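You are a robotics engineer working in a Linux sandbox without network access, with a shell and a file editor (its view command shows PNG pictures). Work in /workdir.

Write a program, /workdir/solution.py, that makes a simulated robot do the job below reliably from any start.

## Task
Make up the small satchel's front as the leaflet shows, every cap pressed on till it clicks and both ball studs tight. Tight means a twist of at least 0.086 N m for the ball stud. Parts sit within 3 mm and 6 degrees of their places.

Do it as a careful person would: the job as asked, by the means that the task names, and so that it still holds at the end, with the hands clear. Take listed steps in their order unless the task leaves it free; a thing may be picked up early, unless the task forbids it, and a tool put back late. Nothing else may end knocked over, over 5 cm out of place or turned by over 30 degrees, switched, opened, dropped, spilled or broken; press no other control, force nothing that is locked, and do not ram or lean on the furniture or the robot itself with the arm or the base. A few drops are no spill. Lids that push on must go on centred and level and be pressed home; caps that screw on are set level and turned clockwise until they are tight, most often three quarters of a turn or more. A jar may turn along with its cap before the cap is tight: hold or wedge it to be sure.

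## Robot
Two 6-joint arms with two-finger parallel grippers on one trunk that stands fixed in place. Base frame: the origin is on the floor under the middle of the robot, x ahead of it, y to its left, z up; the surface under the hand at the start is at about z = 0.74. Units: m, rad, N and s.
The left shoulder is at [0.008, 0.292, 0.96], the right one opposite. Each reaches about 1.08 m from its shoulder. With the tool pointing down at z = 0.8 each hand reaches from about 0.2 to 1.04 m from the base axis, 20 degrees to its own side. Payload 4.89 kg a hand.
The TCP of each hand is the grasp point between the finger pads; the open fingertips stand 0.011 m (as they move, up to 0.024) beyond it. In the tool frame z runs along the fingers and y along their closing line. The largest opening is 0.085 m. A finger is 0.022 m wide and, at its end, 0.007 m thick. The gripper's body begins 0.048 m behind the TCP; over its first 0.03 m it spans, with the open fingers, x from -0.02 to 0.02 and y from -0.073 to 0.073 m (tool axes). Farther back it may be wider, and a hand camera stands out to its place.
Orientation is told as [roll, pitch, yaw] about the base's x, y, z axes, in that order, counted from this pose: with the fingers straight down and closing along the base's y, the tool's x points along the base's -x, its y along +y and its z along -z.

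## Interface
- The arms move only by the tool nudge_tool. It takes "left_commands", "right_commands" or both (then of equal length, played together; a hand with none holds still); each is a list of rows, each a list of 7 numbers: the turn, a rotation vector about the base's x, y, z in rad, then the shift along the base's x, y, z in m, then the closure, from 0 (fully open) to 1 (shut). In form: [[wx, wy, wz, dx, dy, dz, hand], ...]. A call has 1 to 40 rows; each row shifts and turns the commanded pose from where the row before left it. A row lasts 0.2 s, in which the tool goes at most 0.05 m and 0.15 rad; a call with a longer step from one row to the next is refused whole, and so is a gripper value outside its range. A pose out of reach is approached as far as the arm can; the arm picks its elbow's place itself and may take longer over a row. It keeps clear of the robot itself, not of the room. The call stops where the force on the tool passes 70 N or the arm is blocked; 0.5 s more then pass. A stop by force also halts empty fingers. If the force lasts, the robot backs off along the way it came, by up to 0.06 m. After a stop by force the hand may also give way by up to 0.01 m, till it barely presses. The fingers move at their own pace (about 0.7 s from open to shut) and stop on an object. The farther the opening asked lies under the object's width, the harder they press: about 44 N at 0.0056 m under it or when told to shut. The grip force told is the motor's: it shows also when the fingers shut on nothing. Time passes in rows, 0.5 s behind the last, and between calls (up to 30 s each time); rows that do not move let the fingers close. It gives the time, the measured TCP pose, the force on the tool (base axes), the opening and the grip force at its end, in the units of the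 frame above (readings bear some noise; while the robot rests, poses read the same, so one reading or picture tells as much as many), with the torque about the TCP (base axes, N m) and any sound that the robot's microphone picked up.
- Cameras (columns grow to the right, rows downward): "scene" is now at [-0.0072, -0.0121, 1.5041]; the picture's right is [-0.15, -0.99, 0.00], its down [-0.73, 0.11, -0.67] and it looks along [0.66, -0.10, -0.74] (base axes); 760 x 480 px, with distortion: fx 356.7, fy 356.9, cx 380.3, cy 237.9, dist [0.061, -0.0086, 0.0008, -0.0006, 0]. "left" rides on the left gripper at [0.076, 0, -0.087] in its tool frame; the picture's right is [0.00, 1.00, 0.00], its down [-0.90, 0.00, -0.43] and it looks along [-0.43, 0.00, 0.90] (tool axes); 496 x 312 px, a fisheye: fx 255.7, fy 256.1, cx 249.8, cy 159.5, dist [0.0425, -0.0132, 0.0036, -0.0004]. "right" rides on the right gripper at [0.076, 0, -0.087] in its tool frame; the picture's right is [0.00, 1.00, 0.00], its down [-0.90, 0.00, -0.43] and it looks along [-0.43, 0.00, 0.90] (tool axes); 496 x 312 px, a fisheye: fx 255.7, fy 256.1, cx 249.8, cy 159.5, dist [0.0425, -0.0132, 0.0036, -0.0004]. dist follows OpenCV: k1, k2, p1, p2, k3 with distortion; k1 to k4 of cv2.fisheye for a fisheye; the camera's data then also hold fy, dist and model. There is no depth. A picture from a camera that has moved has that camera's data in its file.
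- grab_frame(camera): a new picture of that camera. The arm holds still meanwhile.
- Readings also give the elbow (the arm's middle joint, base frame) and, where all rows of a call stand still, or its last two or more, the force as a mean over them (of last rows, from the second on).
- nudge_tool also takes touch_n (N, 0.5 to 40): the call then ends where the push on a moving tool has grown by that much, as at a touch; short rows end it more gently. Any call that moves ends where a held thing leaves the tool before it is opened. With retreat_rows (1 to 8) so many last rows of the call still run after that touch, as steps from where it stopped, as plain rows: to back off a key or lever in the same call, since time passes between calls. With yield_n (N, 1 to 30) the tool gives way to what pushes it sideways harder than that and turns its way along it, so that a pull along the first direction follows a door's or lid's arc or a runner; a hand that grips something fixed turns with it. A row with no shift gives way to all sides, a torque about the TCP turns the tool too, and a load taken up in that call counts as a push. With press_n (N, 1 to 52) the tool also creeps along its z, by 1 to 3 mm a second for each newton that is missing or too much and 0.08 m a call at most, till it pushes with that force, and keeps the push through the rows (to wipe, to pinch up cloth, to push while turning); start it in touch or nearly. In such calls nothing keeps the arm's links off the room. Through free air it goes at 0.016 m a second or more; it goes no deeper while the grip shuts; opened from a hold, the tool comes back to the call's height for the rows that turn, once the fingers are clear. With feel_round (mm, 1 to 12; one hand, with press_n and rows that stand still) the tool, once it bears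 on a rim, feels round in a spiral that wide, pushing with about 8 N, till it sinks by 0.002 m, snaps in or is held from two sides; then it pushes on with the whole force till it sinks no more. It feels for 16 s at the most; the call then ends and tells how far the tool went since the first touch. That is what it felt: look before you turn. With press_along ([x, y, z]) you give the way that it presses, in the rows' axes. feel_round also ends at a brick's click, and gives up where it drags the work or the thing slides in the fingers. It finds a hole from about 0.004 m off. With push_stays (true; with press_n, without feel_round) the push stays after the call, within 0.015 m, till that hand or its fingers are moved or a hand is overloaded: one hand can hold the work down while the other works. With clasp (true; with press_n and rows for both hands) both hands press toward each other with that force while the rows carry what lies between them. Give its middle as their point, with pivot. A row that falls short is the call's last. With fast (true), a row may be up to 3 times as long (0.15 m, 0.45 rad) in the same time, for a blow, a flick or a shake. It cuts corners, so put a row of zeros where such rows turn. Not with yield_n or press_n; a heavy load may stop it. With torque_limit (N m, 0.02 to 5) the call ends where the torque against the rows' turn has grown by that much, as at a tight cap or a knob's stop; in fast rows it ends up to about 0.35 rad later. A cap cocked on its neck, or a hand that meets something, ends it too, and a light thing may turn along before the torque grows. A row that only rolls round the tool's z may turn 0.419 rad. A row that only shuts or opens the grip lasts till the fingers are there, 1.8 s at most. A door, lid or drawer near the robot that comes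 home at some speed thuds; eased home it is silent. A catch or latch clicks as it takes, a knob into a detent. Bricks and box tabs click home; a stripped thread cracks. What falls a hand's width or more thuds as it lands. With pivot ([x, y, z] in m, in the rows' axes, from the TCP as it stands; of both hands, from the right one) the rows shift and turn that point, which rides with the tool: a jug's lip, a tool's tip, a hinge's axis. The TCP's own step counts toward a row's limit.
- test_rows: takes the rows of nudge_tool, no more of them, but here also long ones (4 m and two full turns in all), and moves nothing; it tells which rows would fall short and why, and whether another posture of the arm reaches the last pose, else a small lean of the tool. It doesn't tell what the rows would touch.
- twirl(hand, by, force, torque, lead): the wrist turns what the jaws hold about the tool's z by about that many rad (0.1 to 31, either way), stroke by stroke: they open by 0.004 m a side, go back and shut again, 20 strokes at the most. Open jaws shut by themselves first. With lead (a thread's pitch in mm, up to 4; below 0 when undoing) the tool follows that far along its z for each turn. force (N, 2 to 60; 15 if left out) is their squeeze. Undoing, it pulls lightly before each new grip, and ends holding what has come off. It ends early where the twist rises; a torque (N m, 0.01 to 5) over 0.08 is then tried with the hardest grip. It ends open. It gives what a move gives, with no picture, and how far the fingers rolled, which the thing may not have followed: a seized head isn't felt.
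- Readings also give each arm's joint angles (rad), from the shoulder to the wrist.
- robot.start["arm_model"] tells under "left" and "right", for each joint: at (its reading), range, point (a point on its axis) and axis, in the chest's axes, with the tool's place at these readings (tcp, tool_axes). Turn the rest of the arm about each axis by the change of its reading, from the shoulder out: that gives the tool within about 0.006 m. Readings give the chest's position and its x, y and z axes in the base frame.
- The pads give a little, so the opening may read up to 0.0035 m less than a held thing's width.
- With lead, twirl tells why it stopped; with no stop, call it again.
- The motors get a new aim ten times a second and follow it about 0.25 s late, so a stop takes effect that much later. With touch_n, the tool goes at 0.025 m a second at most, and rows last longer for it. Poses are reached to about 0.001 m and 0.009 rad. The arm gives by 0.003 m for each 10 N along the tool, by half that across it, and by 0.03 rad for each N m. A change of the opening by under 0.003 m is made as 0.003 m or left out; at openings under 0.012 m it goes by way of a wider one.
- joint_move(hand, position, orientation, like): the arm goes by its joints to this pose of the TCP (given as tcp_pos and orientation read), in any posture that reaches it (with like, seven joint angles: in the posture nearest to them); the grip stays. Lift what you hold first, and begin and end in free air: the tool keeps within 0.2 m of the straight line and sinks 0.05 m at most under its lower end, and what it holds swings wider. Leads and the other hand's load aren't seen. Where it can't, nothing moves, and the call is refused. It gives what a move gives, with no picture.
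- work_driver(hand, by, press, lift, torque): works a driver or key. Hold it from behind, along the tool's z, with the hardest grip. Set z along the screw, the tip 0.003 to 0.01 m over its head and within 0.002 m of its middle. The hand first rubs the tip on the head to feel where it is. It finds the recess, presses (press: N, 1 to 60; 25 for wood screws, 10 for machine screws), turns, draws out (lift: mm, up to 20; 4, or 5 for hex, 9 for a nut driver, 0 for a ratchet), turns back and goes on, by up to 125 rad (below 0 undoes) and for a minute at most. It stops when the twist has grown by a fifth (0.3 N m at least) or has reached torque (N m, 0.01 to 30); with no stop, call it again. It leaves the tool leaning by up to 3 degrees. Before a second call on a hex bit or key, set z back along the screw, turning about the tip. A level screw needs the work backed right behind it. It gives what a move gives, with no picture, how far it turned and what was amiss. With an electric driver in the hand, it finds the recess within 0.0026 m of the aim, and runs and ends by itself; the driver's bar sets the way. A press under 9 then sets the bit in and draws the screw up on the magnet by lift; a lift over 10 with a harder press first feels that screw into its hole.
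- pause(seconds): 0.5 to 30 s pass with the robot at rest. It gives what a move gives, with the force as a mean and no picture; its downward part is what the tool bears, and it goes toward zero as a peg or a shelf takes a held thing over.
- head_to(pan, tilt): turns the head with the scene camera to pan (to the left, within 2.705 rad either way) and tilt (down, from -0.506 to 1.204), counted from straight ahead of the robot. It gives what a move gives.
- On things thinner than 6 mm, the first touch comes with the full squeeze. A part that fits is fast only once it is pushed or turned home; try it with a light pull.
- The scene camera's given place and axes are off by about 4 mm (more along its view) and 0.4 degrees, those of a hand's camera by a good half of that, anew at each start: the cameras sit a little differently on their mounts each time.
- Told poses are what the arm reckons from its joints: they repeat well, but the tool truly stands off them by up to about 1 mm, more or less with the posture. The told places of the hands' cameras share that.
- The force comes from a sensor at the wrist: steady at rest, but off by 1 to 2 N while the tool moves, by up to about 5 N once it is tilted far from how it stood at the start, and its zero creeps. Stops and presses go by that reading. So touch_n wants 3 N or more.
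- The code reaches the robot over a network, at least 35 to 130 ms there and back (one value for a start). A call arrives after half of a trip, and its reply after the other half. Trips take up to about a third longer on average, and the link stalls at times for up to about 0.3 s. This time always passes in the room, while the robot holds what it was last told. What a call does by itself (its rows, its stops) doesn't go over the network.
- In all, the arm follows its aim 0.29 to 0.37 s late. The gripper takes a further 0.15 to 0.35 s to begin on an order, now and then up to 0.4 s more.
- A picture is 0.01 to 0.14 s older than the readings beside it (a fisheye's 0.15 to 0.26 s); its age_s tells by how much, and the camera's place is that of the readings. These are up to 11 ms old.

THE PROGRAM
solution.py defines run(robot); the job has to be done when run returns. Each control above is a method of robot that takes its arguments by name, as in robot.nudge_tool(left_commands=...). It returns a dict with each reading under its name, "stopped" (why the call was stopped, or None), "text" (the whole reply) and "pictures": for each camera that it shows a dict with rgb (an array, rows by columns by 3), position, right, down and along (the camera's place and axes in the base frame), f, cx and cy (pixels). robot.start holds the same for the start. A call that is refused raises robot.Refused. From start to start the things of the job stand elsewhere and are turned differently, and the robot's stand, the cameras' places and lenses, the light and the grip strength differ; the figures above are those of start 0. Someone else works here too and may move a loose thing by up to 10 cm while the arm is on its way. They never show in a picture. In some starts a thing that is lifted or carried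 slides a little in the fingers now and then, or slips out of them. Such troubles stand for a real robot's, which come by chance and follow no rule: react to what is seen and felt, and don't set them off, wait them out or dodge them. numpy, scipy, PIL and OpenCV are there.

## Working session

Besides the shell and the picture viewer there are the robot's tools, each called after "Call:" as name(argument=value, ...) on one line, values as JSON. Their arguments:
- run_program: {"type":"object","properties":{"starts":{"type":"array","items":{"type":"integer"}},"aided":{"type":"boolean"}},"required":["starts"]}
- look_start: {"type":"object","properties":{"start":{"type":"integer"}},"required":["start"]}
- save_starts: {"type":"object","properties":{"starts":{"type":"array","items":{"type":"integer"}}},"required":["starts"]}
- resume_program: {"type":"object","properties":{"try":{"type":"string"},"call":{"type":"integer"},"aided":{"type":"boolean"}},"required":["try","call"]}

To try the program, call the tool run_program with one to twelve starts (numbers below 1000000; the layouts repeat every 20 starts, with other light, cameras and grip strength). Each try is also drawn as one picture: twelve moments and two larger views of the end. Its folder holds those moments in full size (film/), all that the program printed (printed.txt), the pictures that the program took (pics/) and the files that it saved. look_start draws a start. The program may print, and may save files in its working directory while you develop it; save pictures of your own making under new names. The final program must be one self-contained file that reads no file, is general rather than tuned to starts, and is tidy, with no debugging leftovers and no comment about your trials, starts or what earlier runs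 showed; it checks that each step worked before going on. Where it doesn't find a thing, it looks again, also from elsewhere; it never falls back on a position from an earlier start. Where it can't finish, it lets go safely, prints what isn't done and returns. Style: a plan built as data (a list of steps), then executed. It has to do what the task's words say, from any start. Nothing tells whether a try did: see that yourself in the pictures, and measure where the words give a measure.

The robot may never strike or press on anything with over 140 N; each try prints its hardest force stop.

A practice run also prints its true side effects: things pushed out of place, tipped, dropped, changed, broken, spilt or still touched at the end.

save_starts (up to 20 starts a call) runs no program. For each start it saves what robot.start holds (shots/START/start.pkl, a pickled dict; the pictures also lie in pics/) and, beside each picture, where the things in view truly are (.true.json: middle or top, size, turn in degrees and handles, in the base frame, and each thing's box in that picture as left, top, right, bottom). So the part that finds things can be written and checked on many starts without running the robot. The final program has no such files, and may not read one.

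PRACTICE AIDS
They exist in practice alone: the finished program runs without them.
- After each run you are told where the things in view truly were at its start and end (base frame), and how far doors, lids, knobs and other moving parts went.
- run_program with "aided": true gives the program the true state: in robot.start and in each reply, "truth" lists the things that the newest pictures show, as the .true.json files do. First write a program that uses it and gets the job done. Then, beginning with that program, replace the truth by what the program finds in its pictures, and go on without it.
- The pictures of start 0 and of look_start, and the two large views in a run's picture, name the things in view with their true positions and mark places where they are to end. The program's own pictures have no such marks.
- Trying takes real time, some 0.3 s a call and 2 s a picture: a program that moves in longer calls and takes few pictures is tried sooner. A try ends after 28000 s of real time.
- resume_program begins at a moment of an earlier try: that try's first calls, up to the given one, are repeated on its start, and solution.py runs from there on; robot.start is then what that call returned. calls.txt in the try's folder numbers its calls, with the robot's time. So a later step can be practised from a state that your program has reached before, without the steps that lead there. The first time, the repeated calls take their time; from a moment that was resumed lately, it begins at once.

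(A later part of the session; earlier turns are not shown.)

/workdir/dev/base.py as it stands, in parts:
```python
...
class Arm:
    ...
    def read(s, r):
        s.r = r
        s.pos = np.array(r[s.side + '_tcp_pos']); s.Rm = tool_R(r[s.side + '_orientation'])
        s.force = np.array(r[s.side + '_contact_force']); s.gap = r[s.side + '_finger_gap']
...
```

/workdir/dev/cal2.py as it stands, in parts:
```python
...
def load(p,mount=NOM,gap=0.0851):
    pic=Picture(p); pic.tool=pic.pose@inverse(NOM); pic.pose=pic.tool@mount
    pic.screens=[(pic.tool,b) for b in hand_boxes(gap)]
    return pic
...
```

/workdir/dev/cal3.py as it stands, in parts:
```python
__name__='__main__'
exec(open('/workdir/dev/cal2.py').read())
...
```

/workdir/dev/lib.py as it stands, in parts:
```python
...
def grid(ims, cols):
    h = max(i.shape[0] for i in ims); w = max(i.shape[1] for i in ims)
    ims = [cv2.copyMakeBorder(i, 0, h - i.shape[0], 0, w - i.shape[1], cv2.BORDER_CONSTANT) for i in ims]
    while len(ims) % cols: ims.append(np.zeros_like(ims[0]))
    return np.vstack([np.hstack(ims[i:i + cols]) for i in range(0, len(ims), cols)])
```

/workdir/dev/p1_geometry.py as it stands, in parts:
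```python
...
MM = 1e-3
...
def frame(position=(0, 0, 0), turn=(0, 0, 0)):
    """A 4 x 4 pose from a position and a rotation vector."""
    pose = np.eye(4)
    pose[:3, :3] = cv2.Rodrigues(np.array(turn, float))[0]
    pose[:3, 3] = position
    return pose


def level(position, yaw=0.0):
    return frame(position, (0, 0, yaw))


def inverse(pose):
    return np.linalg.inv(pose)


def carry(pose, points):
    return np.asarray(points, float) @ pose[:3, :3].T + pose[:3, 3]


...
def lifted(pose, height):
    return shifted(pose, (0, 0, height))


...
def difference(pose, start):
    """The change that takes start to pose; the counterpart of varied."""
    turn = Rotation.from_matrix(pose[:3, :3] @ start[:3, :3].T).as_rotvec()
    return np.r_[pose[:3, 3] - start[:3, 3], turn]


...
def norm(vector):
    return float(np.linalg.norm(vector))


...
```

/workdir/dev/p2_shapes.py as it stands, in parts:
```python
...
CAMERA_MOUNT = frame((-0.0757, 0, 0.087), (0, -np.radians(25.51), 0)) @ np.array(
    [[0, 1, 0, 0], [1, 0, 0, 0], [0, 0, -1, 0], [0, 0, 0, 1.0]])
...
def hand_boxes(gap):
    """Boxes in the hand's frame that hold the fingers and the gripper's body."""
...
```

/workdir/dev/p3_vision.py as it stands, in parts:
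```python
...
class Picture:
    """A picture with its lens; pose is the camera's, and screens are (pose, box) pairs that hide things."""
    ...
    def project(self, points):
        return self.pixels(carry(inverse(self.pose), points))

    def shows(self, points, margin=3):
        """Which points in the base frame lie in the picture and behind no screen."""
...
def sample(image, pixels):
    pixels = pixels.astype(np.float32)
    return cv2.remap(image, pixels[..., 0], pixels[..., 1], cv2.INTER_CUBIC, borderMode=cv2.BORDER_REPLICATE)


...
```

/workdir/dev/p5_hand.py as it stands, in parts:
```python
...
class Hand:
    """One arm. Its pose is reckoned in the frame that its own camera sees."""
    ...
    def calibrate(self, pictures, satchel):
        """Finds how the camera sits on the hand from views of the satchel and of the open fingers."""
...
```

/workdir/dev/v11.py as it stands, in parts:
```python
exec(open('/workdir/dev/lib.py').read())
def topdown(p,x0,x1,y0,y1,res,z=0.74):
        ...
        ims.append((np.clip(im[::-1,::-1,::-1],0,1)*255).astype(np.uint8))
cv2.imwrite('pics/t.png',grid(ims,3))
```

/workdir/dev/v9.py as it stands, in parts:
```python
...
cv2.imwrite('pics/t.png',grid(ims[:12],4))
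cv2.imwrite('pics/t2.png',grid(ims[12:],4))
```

Call:
run_program(starts=[31,33,36,37,39], aided=true)

```text
start 31: the program ran to its end; ended at 54 s after 35 calls; force stops 0; side effects: none; picture: runs/016_start31/film.png
truly, at the start (base frame, m): small satchel middle [0.743, -0.048, 0.77], turned -96.0 degrees; pocket panel middle [0.651, 0.221, 0.759], turned -88.0 degrees; flap panel middle [0.741, 0.225, 0.759], turned -88.0 degrees; cat badge middle [0.844, 0.229, 0.759], turned -88.0 degrees; closing strap middle [0.692, -0.269, 0.759], turned -70.0 degrees; ring tab middle [0.843, 0.307, 0.759], turned -88.0 degrees; silver concho middle [0.765, -0.345, 0.757], turned -70.0 degrees; closing strap middle [0.708, -0.315, 0.759], turned -70.0 degrees; ring tab middle [0.849, 0.151, 0.759], turned -88.0 degrees; silver concho middle [0.78, -0.388, 0.757], turned -70.0 degrees; ball stud middle [0.824, -0.337, 0.756], turned -171.0 degrees; ball stud middle [0.841, -0.368, 0.756], turned 65.0 degrees; rivet cap middle [0.638, -0.391, 0.758], turned -70.0 degrees; rivet cap middle [0.653, -0.433, 0.758], turned -70.0 degrees; rivet cap middle [0.668, -0.475, 0.758], turned -70.0 degrees; rivet cap middle [0.681, -0.376, 0.758], turned -70.0 degrees
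truly, at the end (base frame, m): small satchel middle [0.743, -0.048, 0.77], turned -96.0 degrees; pocket panel middle [0.651, 0.221, 0.759], turned -88.0 degrees; flap panel middle [0.741, 0.225, 0.759], turned -88.0 degrees; cat badge middle [0.844, 0.229, 0.759], turned -88.0 degrees; closing strap middle [0.692, -0.269, 0.759], turned -70.0 degrees; ring tab middle [0.843, 0.307, 0.759], turned -88.0 degrees; silver concho middle [0.765, -0.345, 0.757], turned -70.0 degrees; closing strap middle [0.708, -0.315, 0.759], turned -70.0 degrees; ring tab middle [0.849, 0.151, 0.759], turned -88.0 degrees; silver concho middle [0.78, -0.388, 0.757], turned -70.0 degrees; ball stud middle [0.824, -0.337, 0.756], turned -171.0 degrees; ball stud middle [0.841, -0.368, 0.756], turned 65.0 degrees; rivet cap middle [0.638, -0.391, 0.758], turned -70.0 degrees; rivet cap middle [0.653, -0.433, 0.758], turned -70.0 degrees; rivet cap middle [0.668, -0.475, 0.758], turned -70.0 degrees; rivet cap middle [0.681, -0.376, 0.758], turned -70.0 degrees
wall -0.5699999999999997

start 33: the program ran to its end; ended at 54 s after 35 calls; force stops 0; side effects: none; picture: runs/016_start33/film.png
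truly, at the start (base frame, m): small satchel middle [0.76, -0.036, 0.77], turned 1.0 degrees; pocket panel middle [0.715, 0.213, 0.759], turned -86.0 degrees; flap panel middle [0.805, 0.22, 0.759], turned -86.0 degrees; cat badge middle [0.907, 0.228, 0.759], turned -86.0 degrees; closing strap middle [0.734, -0.244, 0.759], turned -60.0 degrees; ring tab middle [0.903, 0.306, 0.759], turned -86.0 degrees; silver concho middle [0.82, -0.305, 0.757], turned -60.0 degrees; closing strap middle [0.759, -0.286, 0.759], turned -60.0 degrees; ring tab middle [0.915, 0.151, 0.759], turned -86.0 degrees; silver concho middle [0.843, -0.344, 0.757], turned -60.0 degrees; ball stud middle [0.84, -0.272, 0.756], turned 118.0 degrees; ball stud middle [0.864, -0.326, 0.756], turned -155.0 degrees; rivet cap middle [0.704, -0.374, 0.758], turned -60.0 degrees; rivet cap middle [0.726, -0.412, 0.758], turned -60.0 degrees; rivet cap middle [0.749, -0.451, 0.758], turned -60.0 degrees; rivet cap middle [0.743, -0.351, 0.758], turned -60.0 degrees
truly, at the end (base frame, m): small satchel middle [0.76, -0.036, 0.77], turned 1.0 degrees; pocket panel middle [0.715, 0.213, 0.759], turned -86.0 degrees; flap panel middle [0.805, 0.22, 0.759], turned -86.0 degrees; cat badge middle [0.907, 0.228, 0.759], turned -86.0 degrees; closing strap middle [0.734, -0.244, 0.759], turned -60.0 degrees; ring tab middle [0.903, 0.306, 0.759], turned -86.0 degrees; silver concho middle [0.82, -0.305, 0.757], turned -60.0 degrees; closing strap middle [0.759, -0.286, 0.759], turned -60.0 degrees; ring tab middle [0.915, 0.151, 0.759], turned -86.0 degrees; silver concho middle [0.843, -0.344, 0.757], turned -60.0 degrees; ball stud middle [0.84, -0.272, 0.756], turned 118.0 degrees; ball stud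 middle [0.864, -0.326, 0.756], turned -155.0 degrees; rivet cap middle [0.704, -0.374, 0.758], turned -60.0 degrees; rivet cap middle [0.726, -0.412, 0.758], turned -60.0 degrees; rivet cap middle [0.749, -0.451, 0.758], turned -60.0 degrees; rivet cap middle [0.743, -0.351, 0.758], turned -60.0 degrees
wall -0.5639999999999997

start 36: the program ran to its end; ended at 53 s after 35 calls; force stops 0; side effects: none; picture: runs/016_start36/film.png
truly, at the start (base frame, m): small satchel middle [0.737, -0.153, 0.77], turned -94.0 degrees; pocket panel middle [0.643, 0.105, 0.759], turned -79.0 degrees; flap panel middle [0.731, 0.122, 0.759], turned -79.0 degrees; cat badge middle [0.832, 0.143, 0.759], turned -79.0 degrees; closing strap middle [0.714, -0.366, 0.759], turned -82.0 degrees; ring tab middle [0.819, 0.22, 0.759], turned -79.0 degrees; silver concho middle [0.771, -0.456, 0.757], turned -82.0 degrees; closing strap middle [0.721, -0.414, 0.759], turned -82.0 degrees; ring tab middle [0.85, 0.067, 0.759], turned -79.0 degrees; silver concho middle [0.777, -0.5, 0.757], turned -82.0 degrees; ball stud middle [0.815, -0.449, 0.768], turned -82.0 degrees; ball stud middle [0.798, -0.491, 0.756], turned -134.0 degrees; rivet cap middle [0.637, -0.474, 0.758], turned -82.0 degrees; rivet cap middle [0.643, -0.519, 0.758], turned -82.0 degrees; rivet cap middle [0.649, -0.563, 0.758], turned -82.0 degrees; rivet cap middle [0.681, -0.468, 0.758], turned -82.0 degrees
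truly, at the end (base frame, m): small satchel middle [0.737, -0.153, 0.77], turned -94.0 degrees; pocket panel middle [0.643, 0.105, 0.759], turned -79.0 degrees; flap panel middle [0.731, 0.122, 0.759], turned -79.0 degrees; cat badge middle [0.832, 0.143, 0.759], turned -79.0 degrees; closing strap middle [0.714, -0.366, 0.759], turned -82.0 degrees; ring tab middle [0.819, 0.22, 0.759], turned -79.0 degrees; silver concho middle [0.771, -0.456, 0.757], turned -82.0 degrees; closing strap middle [0.721, -0.414, 0.759], turned -82.0 degrees; ring tab middle [0.85, 0.067, 0.759], turned -79.0 degrees; silver concho middle [0.777, -0.5, 0.757], turned -82.0 degrees; ball stud middle [0.815, -0.449, 0.768], turned -82.0 degrees; ball stud middle [0.798, -0.491, 0.756], turned -134.0 degrees; rivet cap middle [0.637, -0.474, 0.758], turned -82.0 degrees; rivet cap middle [0.643, -0.519, 0.758], turned -82.0 degrees; rivet cap middle [0.649, -0.563, 0.758], turned -82.0 degrees; rivet cap middle [0.681, -0.468, 0.758], turned -82.0 degrees
wall -0.6739999999999998

start 37: the program ran to its end; ended at 55 s after 35 calls; force stops 0; side effects: none; picture: runs/016_start37/film.png
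truly, at the start (base frame, m): small satchel middle [0.806, -0.052, 0.77], turned -88.0 degrees; pocket panel middle [0.687, 0.236, 0.759], turned -93.0 degrees; flap panel middle [0.777, 0.231, 0.759], turned -93.0 degrees; cat badge middle [0.879, 0.225, 0.759], turned -93.0 degrees; closing strap middle [0.697, -0.25, 0.759], turned -96.0 degrees; ring tab middle [0.886, 0.303, 0.759], turned -93.0 degrees; silver concho middle [0.73, -0.351, 0.757], turned -96.0 degrees; closing strap middle [0.692, -0.299, 0.759], turned -96.0 degrees; ring tab middle [0.877, 0.147, 0.759], turned -93.0 degrees; silver concho middle [0.726, -0.396, 0.757], turned -96.0 degrees; ball stud middle [0.798, -0.36, 0.756], turned -36.0 degrees; ball stud middle [0.784, -0.42, 0.756], turned 32.0 degrees; rivet cap middle [0.596, -0.338, 0.758], turned -96.0 degrees; rivet cap middle [0.592, -0.383, 0.758], turned -96.0 degrees; rivet cap middle [0.587, -0.427, 0.758], turned -96.0 degrees; rivet cap middle [0.641, -0.342, 0.758], turned -96.0 degrees
truly, at the end (base frame, m): small satchel middle [0.806, -0.052, 0.77], turned -88.0 degrees; pocket panel middle [0.687, 0.236, 0.759], turned -93.0 degrees; flap panel middle [0.777, 0.231, 0.759], turned -93.0 degrees; cat badge middle [0.879, 0.225, 0.759], turned -93.0 degrees; closing strap middle [0.697, -0.25, 0.759], turned -96.0 degrees; ring tab middle [0.886, 0.303, 0.759], turned -93.0 degrees; silver concho middle [0.73, -0.351, 0.757], turned -96.0 degrees; closing strap middle [0.692, -0.299, 0.759], turned -96.0 degrees; ring tab middle [0.877, 0.147, 0.759], turned -93.0 degrees; silver concho middle [0.726, -0.396, 0.757], turned -96.0 degrees; ball stud middle [0.798, -0.36, 0.756], turned -36.0 degrees; ball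 stud middle [0.784, -0.42, 0.756], turned 32.0 degrees; rivet cap middle [0.596, -0.338, 0.758], turned -96.0 degrees; rivet cap middle [0.592, -0.383, 0.758], turned -96.0 degrees; rivet cap middle [0.587, -0.427, 0.758], turned -96.0 degrees; rivet cap middle [0.641, -0.342, 0.758], turned -96.0 degrees
wall -0.5659999999999997

start 39: the program ran to its end; ended at 51 s after 35 calls; force stops 0; side effects: none; picture: runs/016_start39/film.png
truly, at the start (base frame, m): small satchel middle [0.758, -0.047, 0.77], turned -83.0 degrees; pocket panel middle [0.633, 0.231, 0.759], turned -82.0 degrees; flap panel middle [0.722, 0.244, 0.759], turned -82.0 degrees; cat badge middle [0.823, 0.258, 0.759], turned -82.0 degrees; closing strap middle [0.787, -0.223, 0.759], turned -86.0 degrees; ring tab middle [0.814, 0.336, 0.759], turned -82.0 degrees; silver concho middle [0.836, -0.317, 0.757], turned -86.0 degrees; closing strap middle [0.79, -0.272, 0.759], turned -86.0 degrees; ring tab middle [0.837, 0.182, 0.759], turned -82.0 degrees; silver concho middle [0.839, -0.362, 0.757], turned -86.0 degrees; ball stud middle [0.881, -0.314, 0.768], turned -86.0 degrees; ball stud middle [0.89, -0.341, 0.756], turned 104.0 degrees; rivet cap middle [0.701, -0.326, 0.758], turned -86.0 degrees; rivet cap middle [0.704, -0.371, 0.758], turned -86.0 degrees; rivet cap middle [0.707, -0.416, 0.758], turned -86.0 degrees; rivet cap middle [0.746, -0.323, 0.758], turned -86.0 degrees
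truly, at the end (base frame, m): small satchel middle [0.758, -0.047, 0.77], turned -83.0 degrees; pocket panel middle [0.633, 0.231, 0.759], turned -82.0 degrees; flap panel middle [0.722, 0.244, 0.759], turned -82.0 degrees; cat badge middle [0.823, 0.258, 0.759], turned -82.0 degrees; closing strap middle [0.787, -0.223, 0.759], turned -86.0 degrees; ring tab middle [0.814, 0.336, 0.759], turned -82.0 degrees; silver concho middle [0.836, -0.317, 0.757], turned -86.0 degrees; closing strap middle [0.79, -0.272, 0.759], turned -86.0 degrees; ring tab middle [0.837, 0.182, 0.759], turned -82.0 degrees; silver concho middle [0.839, -0.362, 0.757], turned -86.0 degrees; ball stud middle [0.881, -0.314, 0.768], turned -86.0 degrees; ball stud middle [0.89, -0.341, 0.756], turned 104.0 degrees; rivet cap middle [0.701, -0.326, 0.758], turned -86.0 degrees; rivet cap middle [0.704, -0.371, 0.758], turned -86.0 degrees; rivet cap middle [0.707, -0.416, 0.758], turned -86.0 degrees; rivet cap middle [0.746, -0.323, 0.758], turned -86.0 degrees
wall -0.5659999999999997
```

```bash
cd /workdir
cat > dev/v12.py <<'E'
exec(open('/workdir/dev/lib.py').read())
ims=[]
for f in sorted(glob.glob('runs/01[56]_start*/survey.pkl')):
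    D=pickle.load(open(f,'rb'))
    s=f.split('start')[1][:2]
    if s in ('20','21','22','25','26','27','29','31','33','36','37','39'):
        im=D['views']['right_studs'][0]['data']['rgb'][20:260,110:390,::-1].copy()
        im=cv2.resize(im,None,fx=1.4,fy=1.4,interpolation=cv2.INTER_CUBIC)
        cv2.putText(im,s,(5,20),0,0.7,(0,0,255),2); ims.append(im)
cv2.imwrite('pics/t.png',grid(ims,4))
ims=[]
for f in ('runs/015_start21','runs/015_start28','runs/016_start36'):
    D=pickle.load(open(f+'/survey.pkl','rb'))
    ims+=[D['views'][k][1]['data']['rgb'][:,:,::-1].copy() for k in ('left_board','right_board','right_satchel')]
cv2.imwrite('pics/t2.png',grid(ims,3))
E
python3 dev/v12.py
```

```text
(no output)
```

View /workdir/pics/t.png

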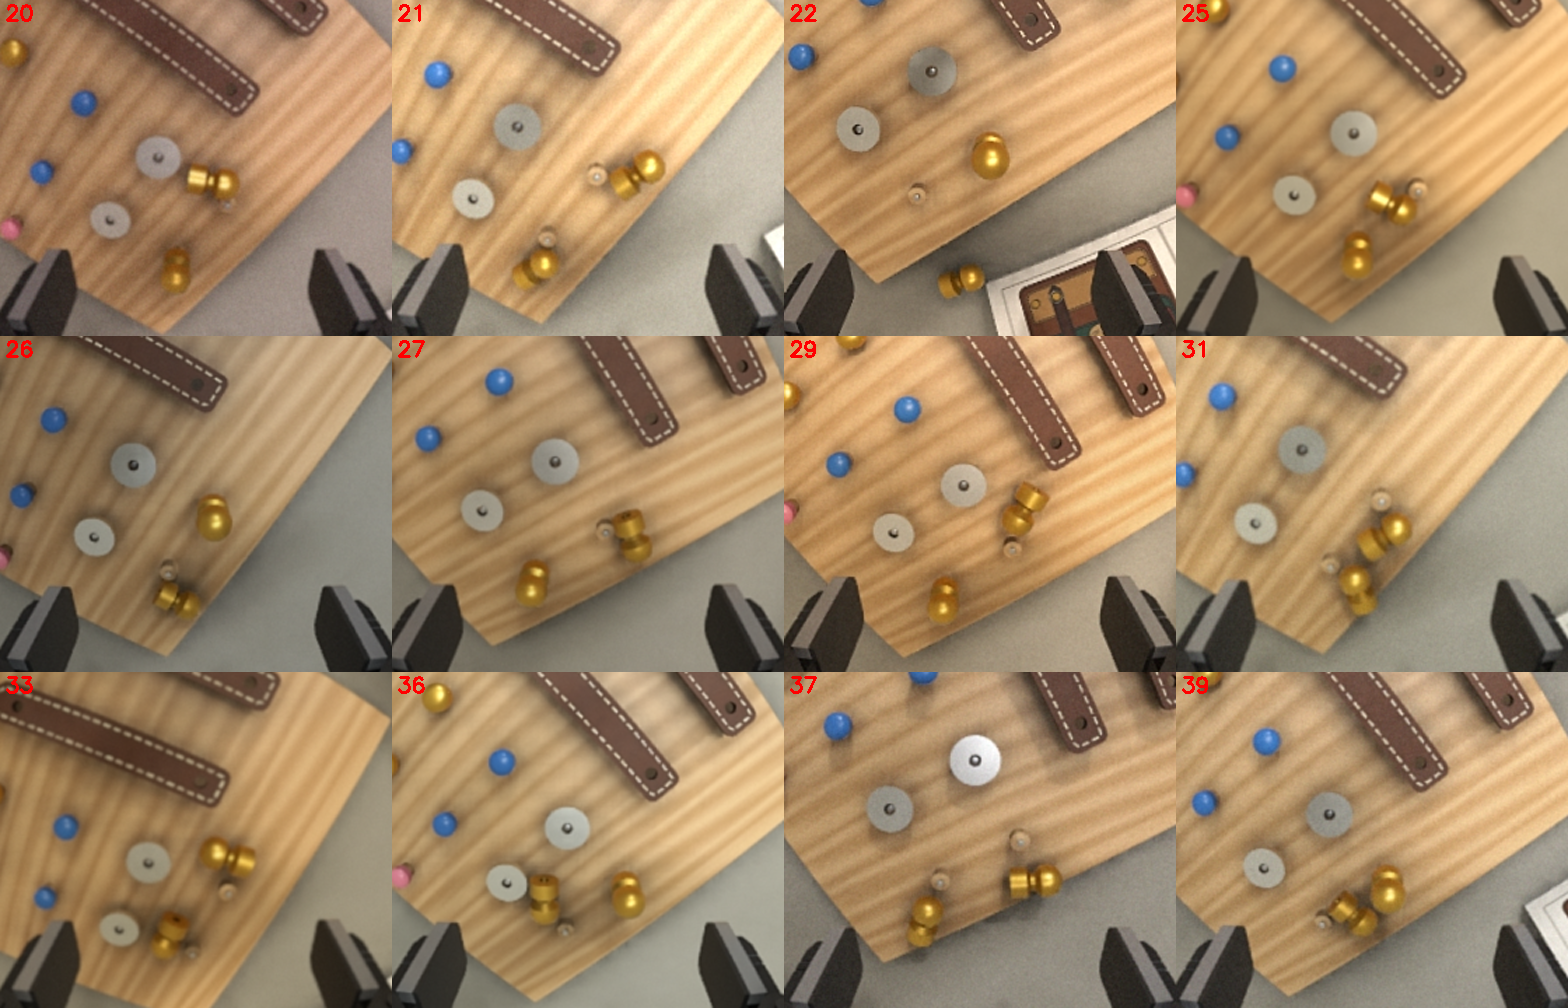

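View /workdir/pics/t2.png

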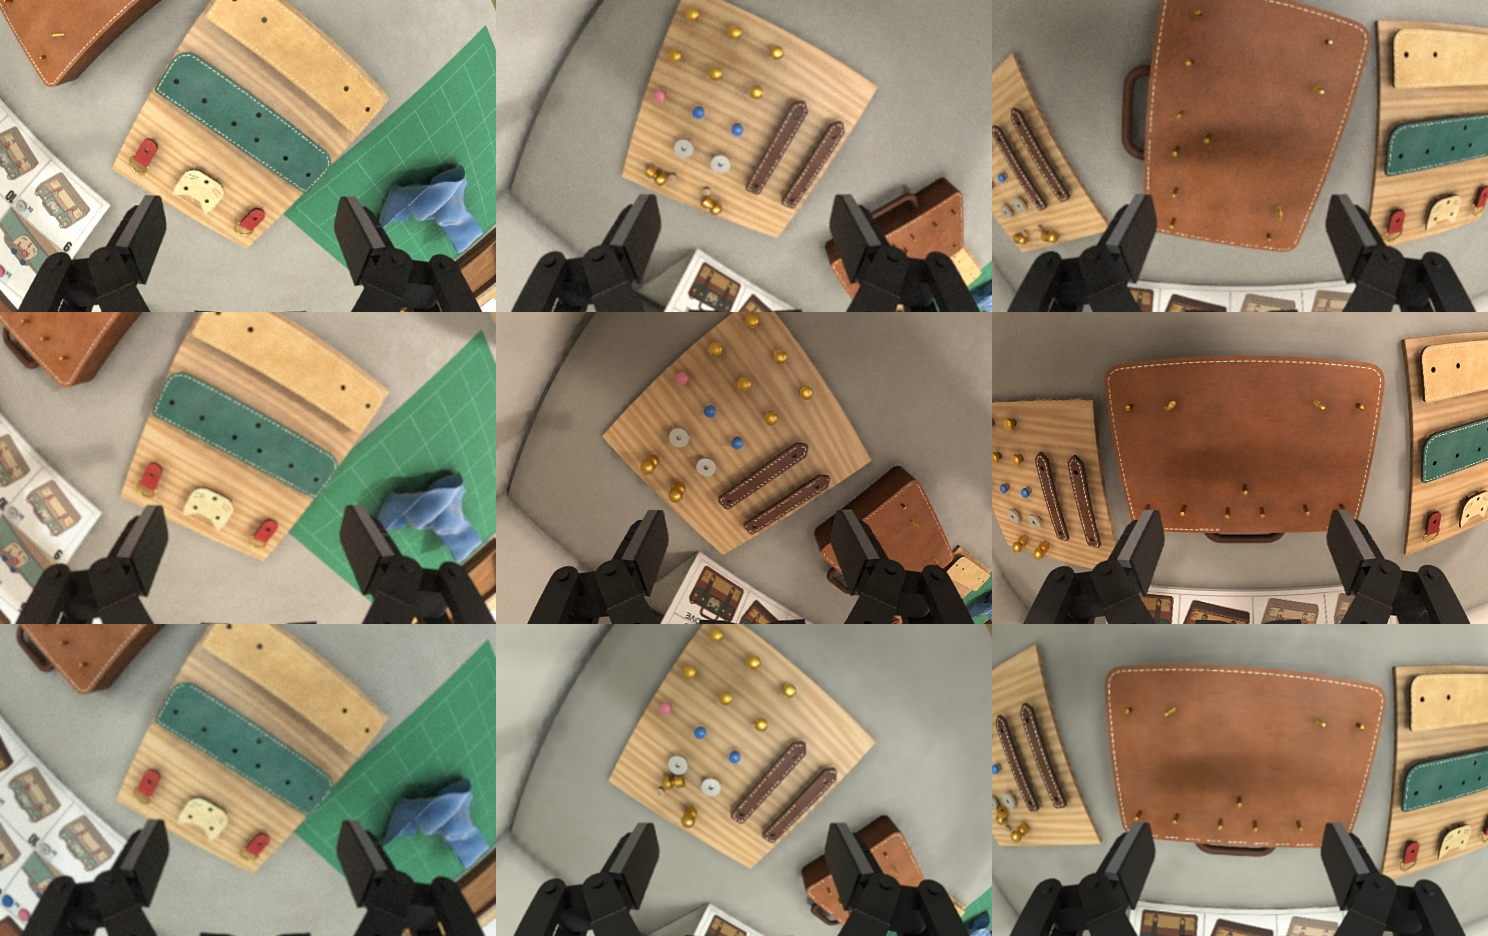

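```bash
cd /workdir; cat > dev/v13.py <<'E'
exec(open('/workdir/dev/lib.py').read())
def tint(rgb): 
    l=np.log(rgb+0.03); return l[...,[0,2]]-l[...,1:2]
def balance(datas):
    rgb=np.concatenate([cv2.blur(d['rgb'],(3,3)).reshape(-1,3)[::3] for d in datas])/255
    rgb=rgb[(rgb.min(1)>0.25)&(rgb.max(1)<0.95)]
    t=tint(rgb); c=np.array([0.04,-0.10])
    for r in (0.2,0.12,0.08,0.06,0.06): c=np.median(t[np.linalg.norm(t-c,axis=1)<r],0)
    return np.exp(-np.array([c[0],0,c[1]])*1.06)
stats={}
for f in sorted(glob.glob('runs/01[56]_start*/survey.pkl')):
    D=pickle.load(open(f,'rb')); T=D['truth']; T=T['things'] if isinstance(T,dict) else T
    g={k:balance([v['data'] for v in D['views'][k+'_satchel']]) for k in('left','right')}
    g2={k:balance([v['data'] for v in D['views'][k+'_board']]) for k in('left','right')}
    gs=balance([D['scene']])
    print(f[-13:-11],gs,g['left'],g2['left'],g['right'],g2['right'])
    con=[np.array(t['centre']) for t in T if t['name']=='silver concho']; d=con[1]-con[0]; e=np.array([-d[1],d[0],0]); e*=np.sign(e[0])
    pts=[(t['name'],np.array(t['centre'])+(0,0,.001)) for t in T if t['name'] not in('silver concho','ring tab','small satchel')]
    pts+=[('silver concho',c+d/6+(0,0,.002)) for c in con]+[('eye',c-e) for c in con]+[('nose',con[1]+d-e),('wood',con[0]+d/2-e/2-(0,0,.009)),('table',con[0]-4.6*e-(0,0,.017))]
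    pts+=[('tab',carry(level(t['centre'],np.radians(t['yaw'])),(0,-0.002,0.002))) for t in T if t['name']=='ring tab']+[('sat',np.array(t['centre'])+(0,0,.012)) for t in T if t['name']=='small satchel']
    for k,vs in list(D['views'].items())+[('scene',[dict(data=D['scene'])])]:
        for v in vs:
            p=Picture(v['data'],gs if k=='scene' else g[k.split('_')[0]])
            if k!='scene': p.screens=[(p.pose@inverse(CAMERA_MOUNT),b) for b in hand_boxes(0.085)]
            for n,c in pts:
                if p.shows(c[None])[0] and (norm(c-p.pose[:3,3])<0.33 or k=='scene' and n in('sat','wood','table','flap panel')):
                    o=np.array([(i,j,0) for i in(-1,0,1) for j in(-1,0,1)])*0.0022
                    rgb=sample(p.rgb,p.project(c+o)[None])[0]
                    stats.setdefault(n+('/scene' if k=='scene' else ''),[]).append(np.c_[tint(np.clip(rgb,0,1)),rgb[:,1]])
for n,v in stats.items():
    v=np.vstack(v); print('%-18s'%n,len(v),'u',np.percentile(v[:,0],[5,25,50,75,95]),'v',np.percentile(v[:,1],[5,25,50,75,95]),'g',np.percentile(v[:,2],[5,50,95]))
E
python3 dev/v13.py
```

```text
20 [0.96 1.   1.07] [0.96 1.   1.1 ] [0.96 1.   1.1 ] [0.9  1.   1.07] [0.9  1.   1.07]
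21 [0.98 1.   1.1 ] [0.96 1.   1.12] [0.96 1.   1.12] [0.96 1.   1.1 ] [0.95 1.   1.11]
22 [0.92 1.   1.13] [0.93 1.   1.12] [0.93 1.   1.12] [0.92 1.   1.15] [0.91 1.   1.16]
23 [1.02 1.   1.06] [0.99 1.   1.07] [0.99 1.   1.07] [0.96 1.   1.09] [0.96 1.   1.1 ]
24 [0.96 1.   1.12] [0.91 1.   1.18] [0.91 1.   1.18] [0.94 1.   1.15] [0.94 1.   1.15]
25 [0.9  1.   1.21] [0.91 1.   1.21] [0.91 1.   1.2 ] [0.92 1.   1.19] [0.92 1.   1.2 ]
26 [0.95 1.   1.09] [0.97 1.   1.09] [0.98 1.   1.08] [0.99 1.   1.08] [0.99 1.   1.08]
27 [0.94 1.   1.11] [0.97 1.   1.13] [0.97 1.   1.12] [0.96 1.   1.12] [0.96 1.   1.12]
28 [0.94 1.   1.12] [0.93 1.   1.14] [0.93 1.   1.13] [0.89 1.   1.16] [0.89 1.   1.17]
29 [0.94 1.   1.16] [0.89 1.   1.21] [0.89 1.   1.2 ] [0.9  1.   1.18] [0.9  1.   1.19]
31 [1.03 1.   1.09] [0.99 1.   1.08] [0.99 1.   1.08] [0.98 1.   1.12] [0.97 1.   1.12]
33 [0.94 1.   1.19] [0.92 1.   1.2 ] [0.92 1.   1.19] [0.94 1.   1.19] [0.94 1.   1.2 ]
36 [0.97 1.   1.12] [1.01 1.   1.09] [1.01 1.   1.09] [0.99 1.   1.1 ] [0.99 1.   1.1 ]
37 [0.96 1.   1.1 ] [0.96 1.   1.08] [0.96 1.   1.08] [0.96 1.   1.09] [0.96 1.   1.09]
39 [1.   1.   1.06] [0.96 1.   1.09] [0.96 1.   1.09] [0.97 1.   1.09] [0.97 1.   1.09]
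pocket panel       423 u [0.11 0.16 0.18 0.18 0.19] v [-0.33 -0.31 -0.3  -0.29 -0.25] g [0.61 0.7  0.81]
flap panel         405 u [-0.46 -0.43 -0.42 -0.4  -0.38] v [-0.05 -0.03 -0.03 -0.02 -0.  ] g [0.33 0.42 0.5 ]
cat badge          414 u [-0.06  0.02  0.05  0.08  0.1 ] v [-0.23 -0.21 -0.2  -0.18 -0.09] g [0.74 0.88 0.97]
tab                891 u [0.83 0.87 0.89 0.91 0.94] v [-0.06 -0.04 -0.03 -0.02  0.  ] g [0.21 0.26 0.31]
sat                819 u [0.37 0.39 0.4  0.41 0.43] v [-0.36 -0.32 -0.3  -0.28 -0.24] g [0.22 0.3  0.37]
closing strap      1602 u [0.18 0.27 0.3  0.33 0.37] v [-0.21 -0.14 -0.11 -0.08 -0.05] g [0.2  0.28 0.38]
ball stud          1287 u [0.07 0.19 0.25 0.31 0.39] v [-1.24 -0.99 -0.85 -0.69 -0.41] g [0.3  0.44 0.85]
rivet cap          2115 u [0.02 0.14 0.2  0.23 0.27] v [-0.93 -0.84 -0.73 -0.58 -0.36] g [0.39 0.56 0.93]
silver concho      1350 u [-0.03 -0.02 -0.01  0.01  0.14] v [-0.19 -0.02 -0.    0.02  0.05] g [0.38 0.63 0.94]
eye                1350 u [-0.56 -0.49 -0.41 -0.31  0.05] v [0.06 0.4  0.46 0.49 0.52] g [0.3  0.43 0.6 ]
nose               639 u [0.28 0.41 0.45 0.48 0.51] v [-0.15  0.11  0.16  0.18  0.19] g [0.31 0.45 0.57]
wood               675 u [0.13 0.15 0.16 0.17 0.2 ] v [-0.29 -0.25 -0.23 -0.21 -0.15] g [0.47 0.6  0.74]
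table              261 u [-0.01 -0.    0.    0.01  0.02] v [-0.03 -0.02 -0.01 -0.    0.01] g [0.42 0.53 0.68]
flap panel/scene   135 u [-0.52 -0.48 -0.46 -0.45 -0.42] v [-0.06 -0.05 -0.04 -0.03 -0.02] g [0.28 0.38 0.45]
wood/scene         135 u [0.16 0.17 0.17 0.18 0.2 ] v [-0.31 -0.28 -0.27 -0.25 -0.19] g [0.43 0.55 0.6 ]
table/scene        135 u [-0.    0.01  0.01  0.01  0.02] v [-0.04 -0.03 -0.03 -0.02 -0.01] g [0.39 0.5  0.56]
sat/scene          135 u [0.39 0.4  0.41 0.42 0.43] v [-0.35 -0.33 -0.32 -0.31 -0.29] g [0.26 0.32 0.38]
```

```bash
cd /workdir; cat > dev/v14.py <<'E'
exec(open('/workdir/dev/lib.py').read())
class FakeRobot: pass
def load(f):
    D=pickle.load(open(f+'/survey.pkl','rb')); T=D['truth']; T=T['things'] if isinstance(T,dict) else T
    t=[t for t in T if t['name']=='small satchel'][0]
    sat=level((*t['centre'][:2],0.782),np.radians(t['yaw']))@frame((0,-0.017,0))
    P={}
    for side in('left','right'):
        h=Hand.__new__(Hand)
        for k,vs in D['views'].items():
            if k.startswith(side):
                P[k]=[]
                for v in vs:
                    p=Picture(v['data']); p.hand=p.pose@inverse(CAMERA_MOUNT); p.screens=[(p.hand,b) for b in hand_boxes(v['gap'])]; P[k].append(p)
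        s=h.calibrate(P[side+'_satchel'],sat); print(side,s.pose[:3,3]*1e3,difference(s.pose,sat)*1e3,s.share,difference(h.mount,CAMERA_MOUNT)*1e3)
        for k in P:
            if k.startswith(side):
                for p in P[k]: p.pose=p.hand@h.mount
    return D,T,P,s.pose
def rect(p,pose,x0,x1,y0,y1,res,tick=10):
    xs=np.arange(x0,x1,res); ys=np.arange(y1,y0,-res)
    X,Y=np.meshgrid(xs,ys); im=np.ascontiguousarray((np.clip(sample(p.rgb,p.project(carry(pose,np.stack([X,Y,0*X],-1)*MM))),0,1)[:,:,::-1]*255).astype(np.uint8))
    for x in np.arange(np.ceil(x0/tick)*tick,x1,tick):
        u=int((x-x0)/res); cv2.line(im,(u,0),(u,6),(0,0,255),1); cv2.putText(im,'%d'%x,(u-8,17),0,0.33,(0,0,255),1)
    for y in np.arange(np.ceil(y0/tick)*tick,y1,tick):
        v=int((y1-y)/res); cv2.line(im,(0,v),(6,v),(0,0,255),1); cv2.putText(im,'%d'%y,(8,v+3),0,0.33,(0,0,255),1)
    return im
if __name__=='__main__':
    D,T,P,sat=load('runs/015_start21')
    ims=[rect(p,lifted(sat,-0.021),-70,70,60,130,0.28) for p in P['right_satchel']]
    t=[t for t in T if t['name']=='ring tab'][1]
    tab=level((*t['centre'][:2],0.759),np.radians(t['yaw']))@frame((0,-0.0115,0))
    ims+=[rect(p,tab,-50,50,-20,50,0.2) for p in P['left_board']]
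    D,T,P,sat=load('runs/016_start37')
    con=[np.array(t['centre']) for t in T if t['name']=='silver concho']; d=con[1]-con[0]
    B=level((*con[0][:2],0.755),np.arctan2(d[1],d[0]))
    ims+=[rect(p,B,-35,75,20,85,0.22) for p in P['right_studs']]+[rect(P['right_board'][0],lifted(B,-.007),-170,150,-200,100,0.8,50)]
    cv2.imwrite('pics/t.png',grid(ims,3))
E
python3 dev/v14.py
```

```text
left [661.37 -33.4  780.06] [-0.17 -0.03 -1.94  0.    0.    6.99] 0.663920995187887 [ 0.5  -0.32 -0.16 -1.95 -5.33  5.59]
right [662.17 -34.78 782.26] [ 0.64 -1.41  0.26  0.    0.    7.19] 0.7330994276496986 [ 1.44 -0.33 -0.16  4.45 -5.37  3.82]
left [788.97 -51.98 780.46] [-0.04  0.62 -1.54  0.    0.   -5.47] 0.7588507932359575 [-0.66  0.89 -1.88  8.37 -0.53  3.71]
right [790.37 -53.38 781.75] [ 1.36 -0.78 -0.25  0.    0.   -5.33] 0.7838916569505276 [-0.99 -1.01 -2.77  4.56 -3.71  3.73]
```

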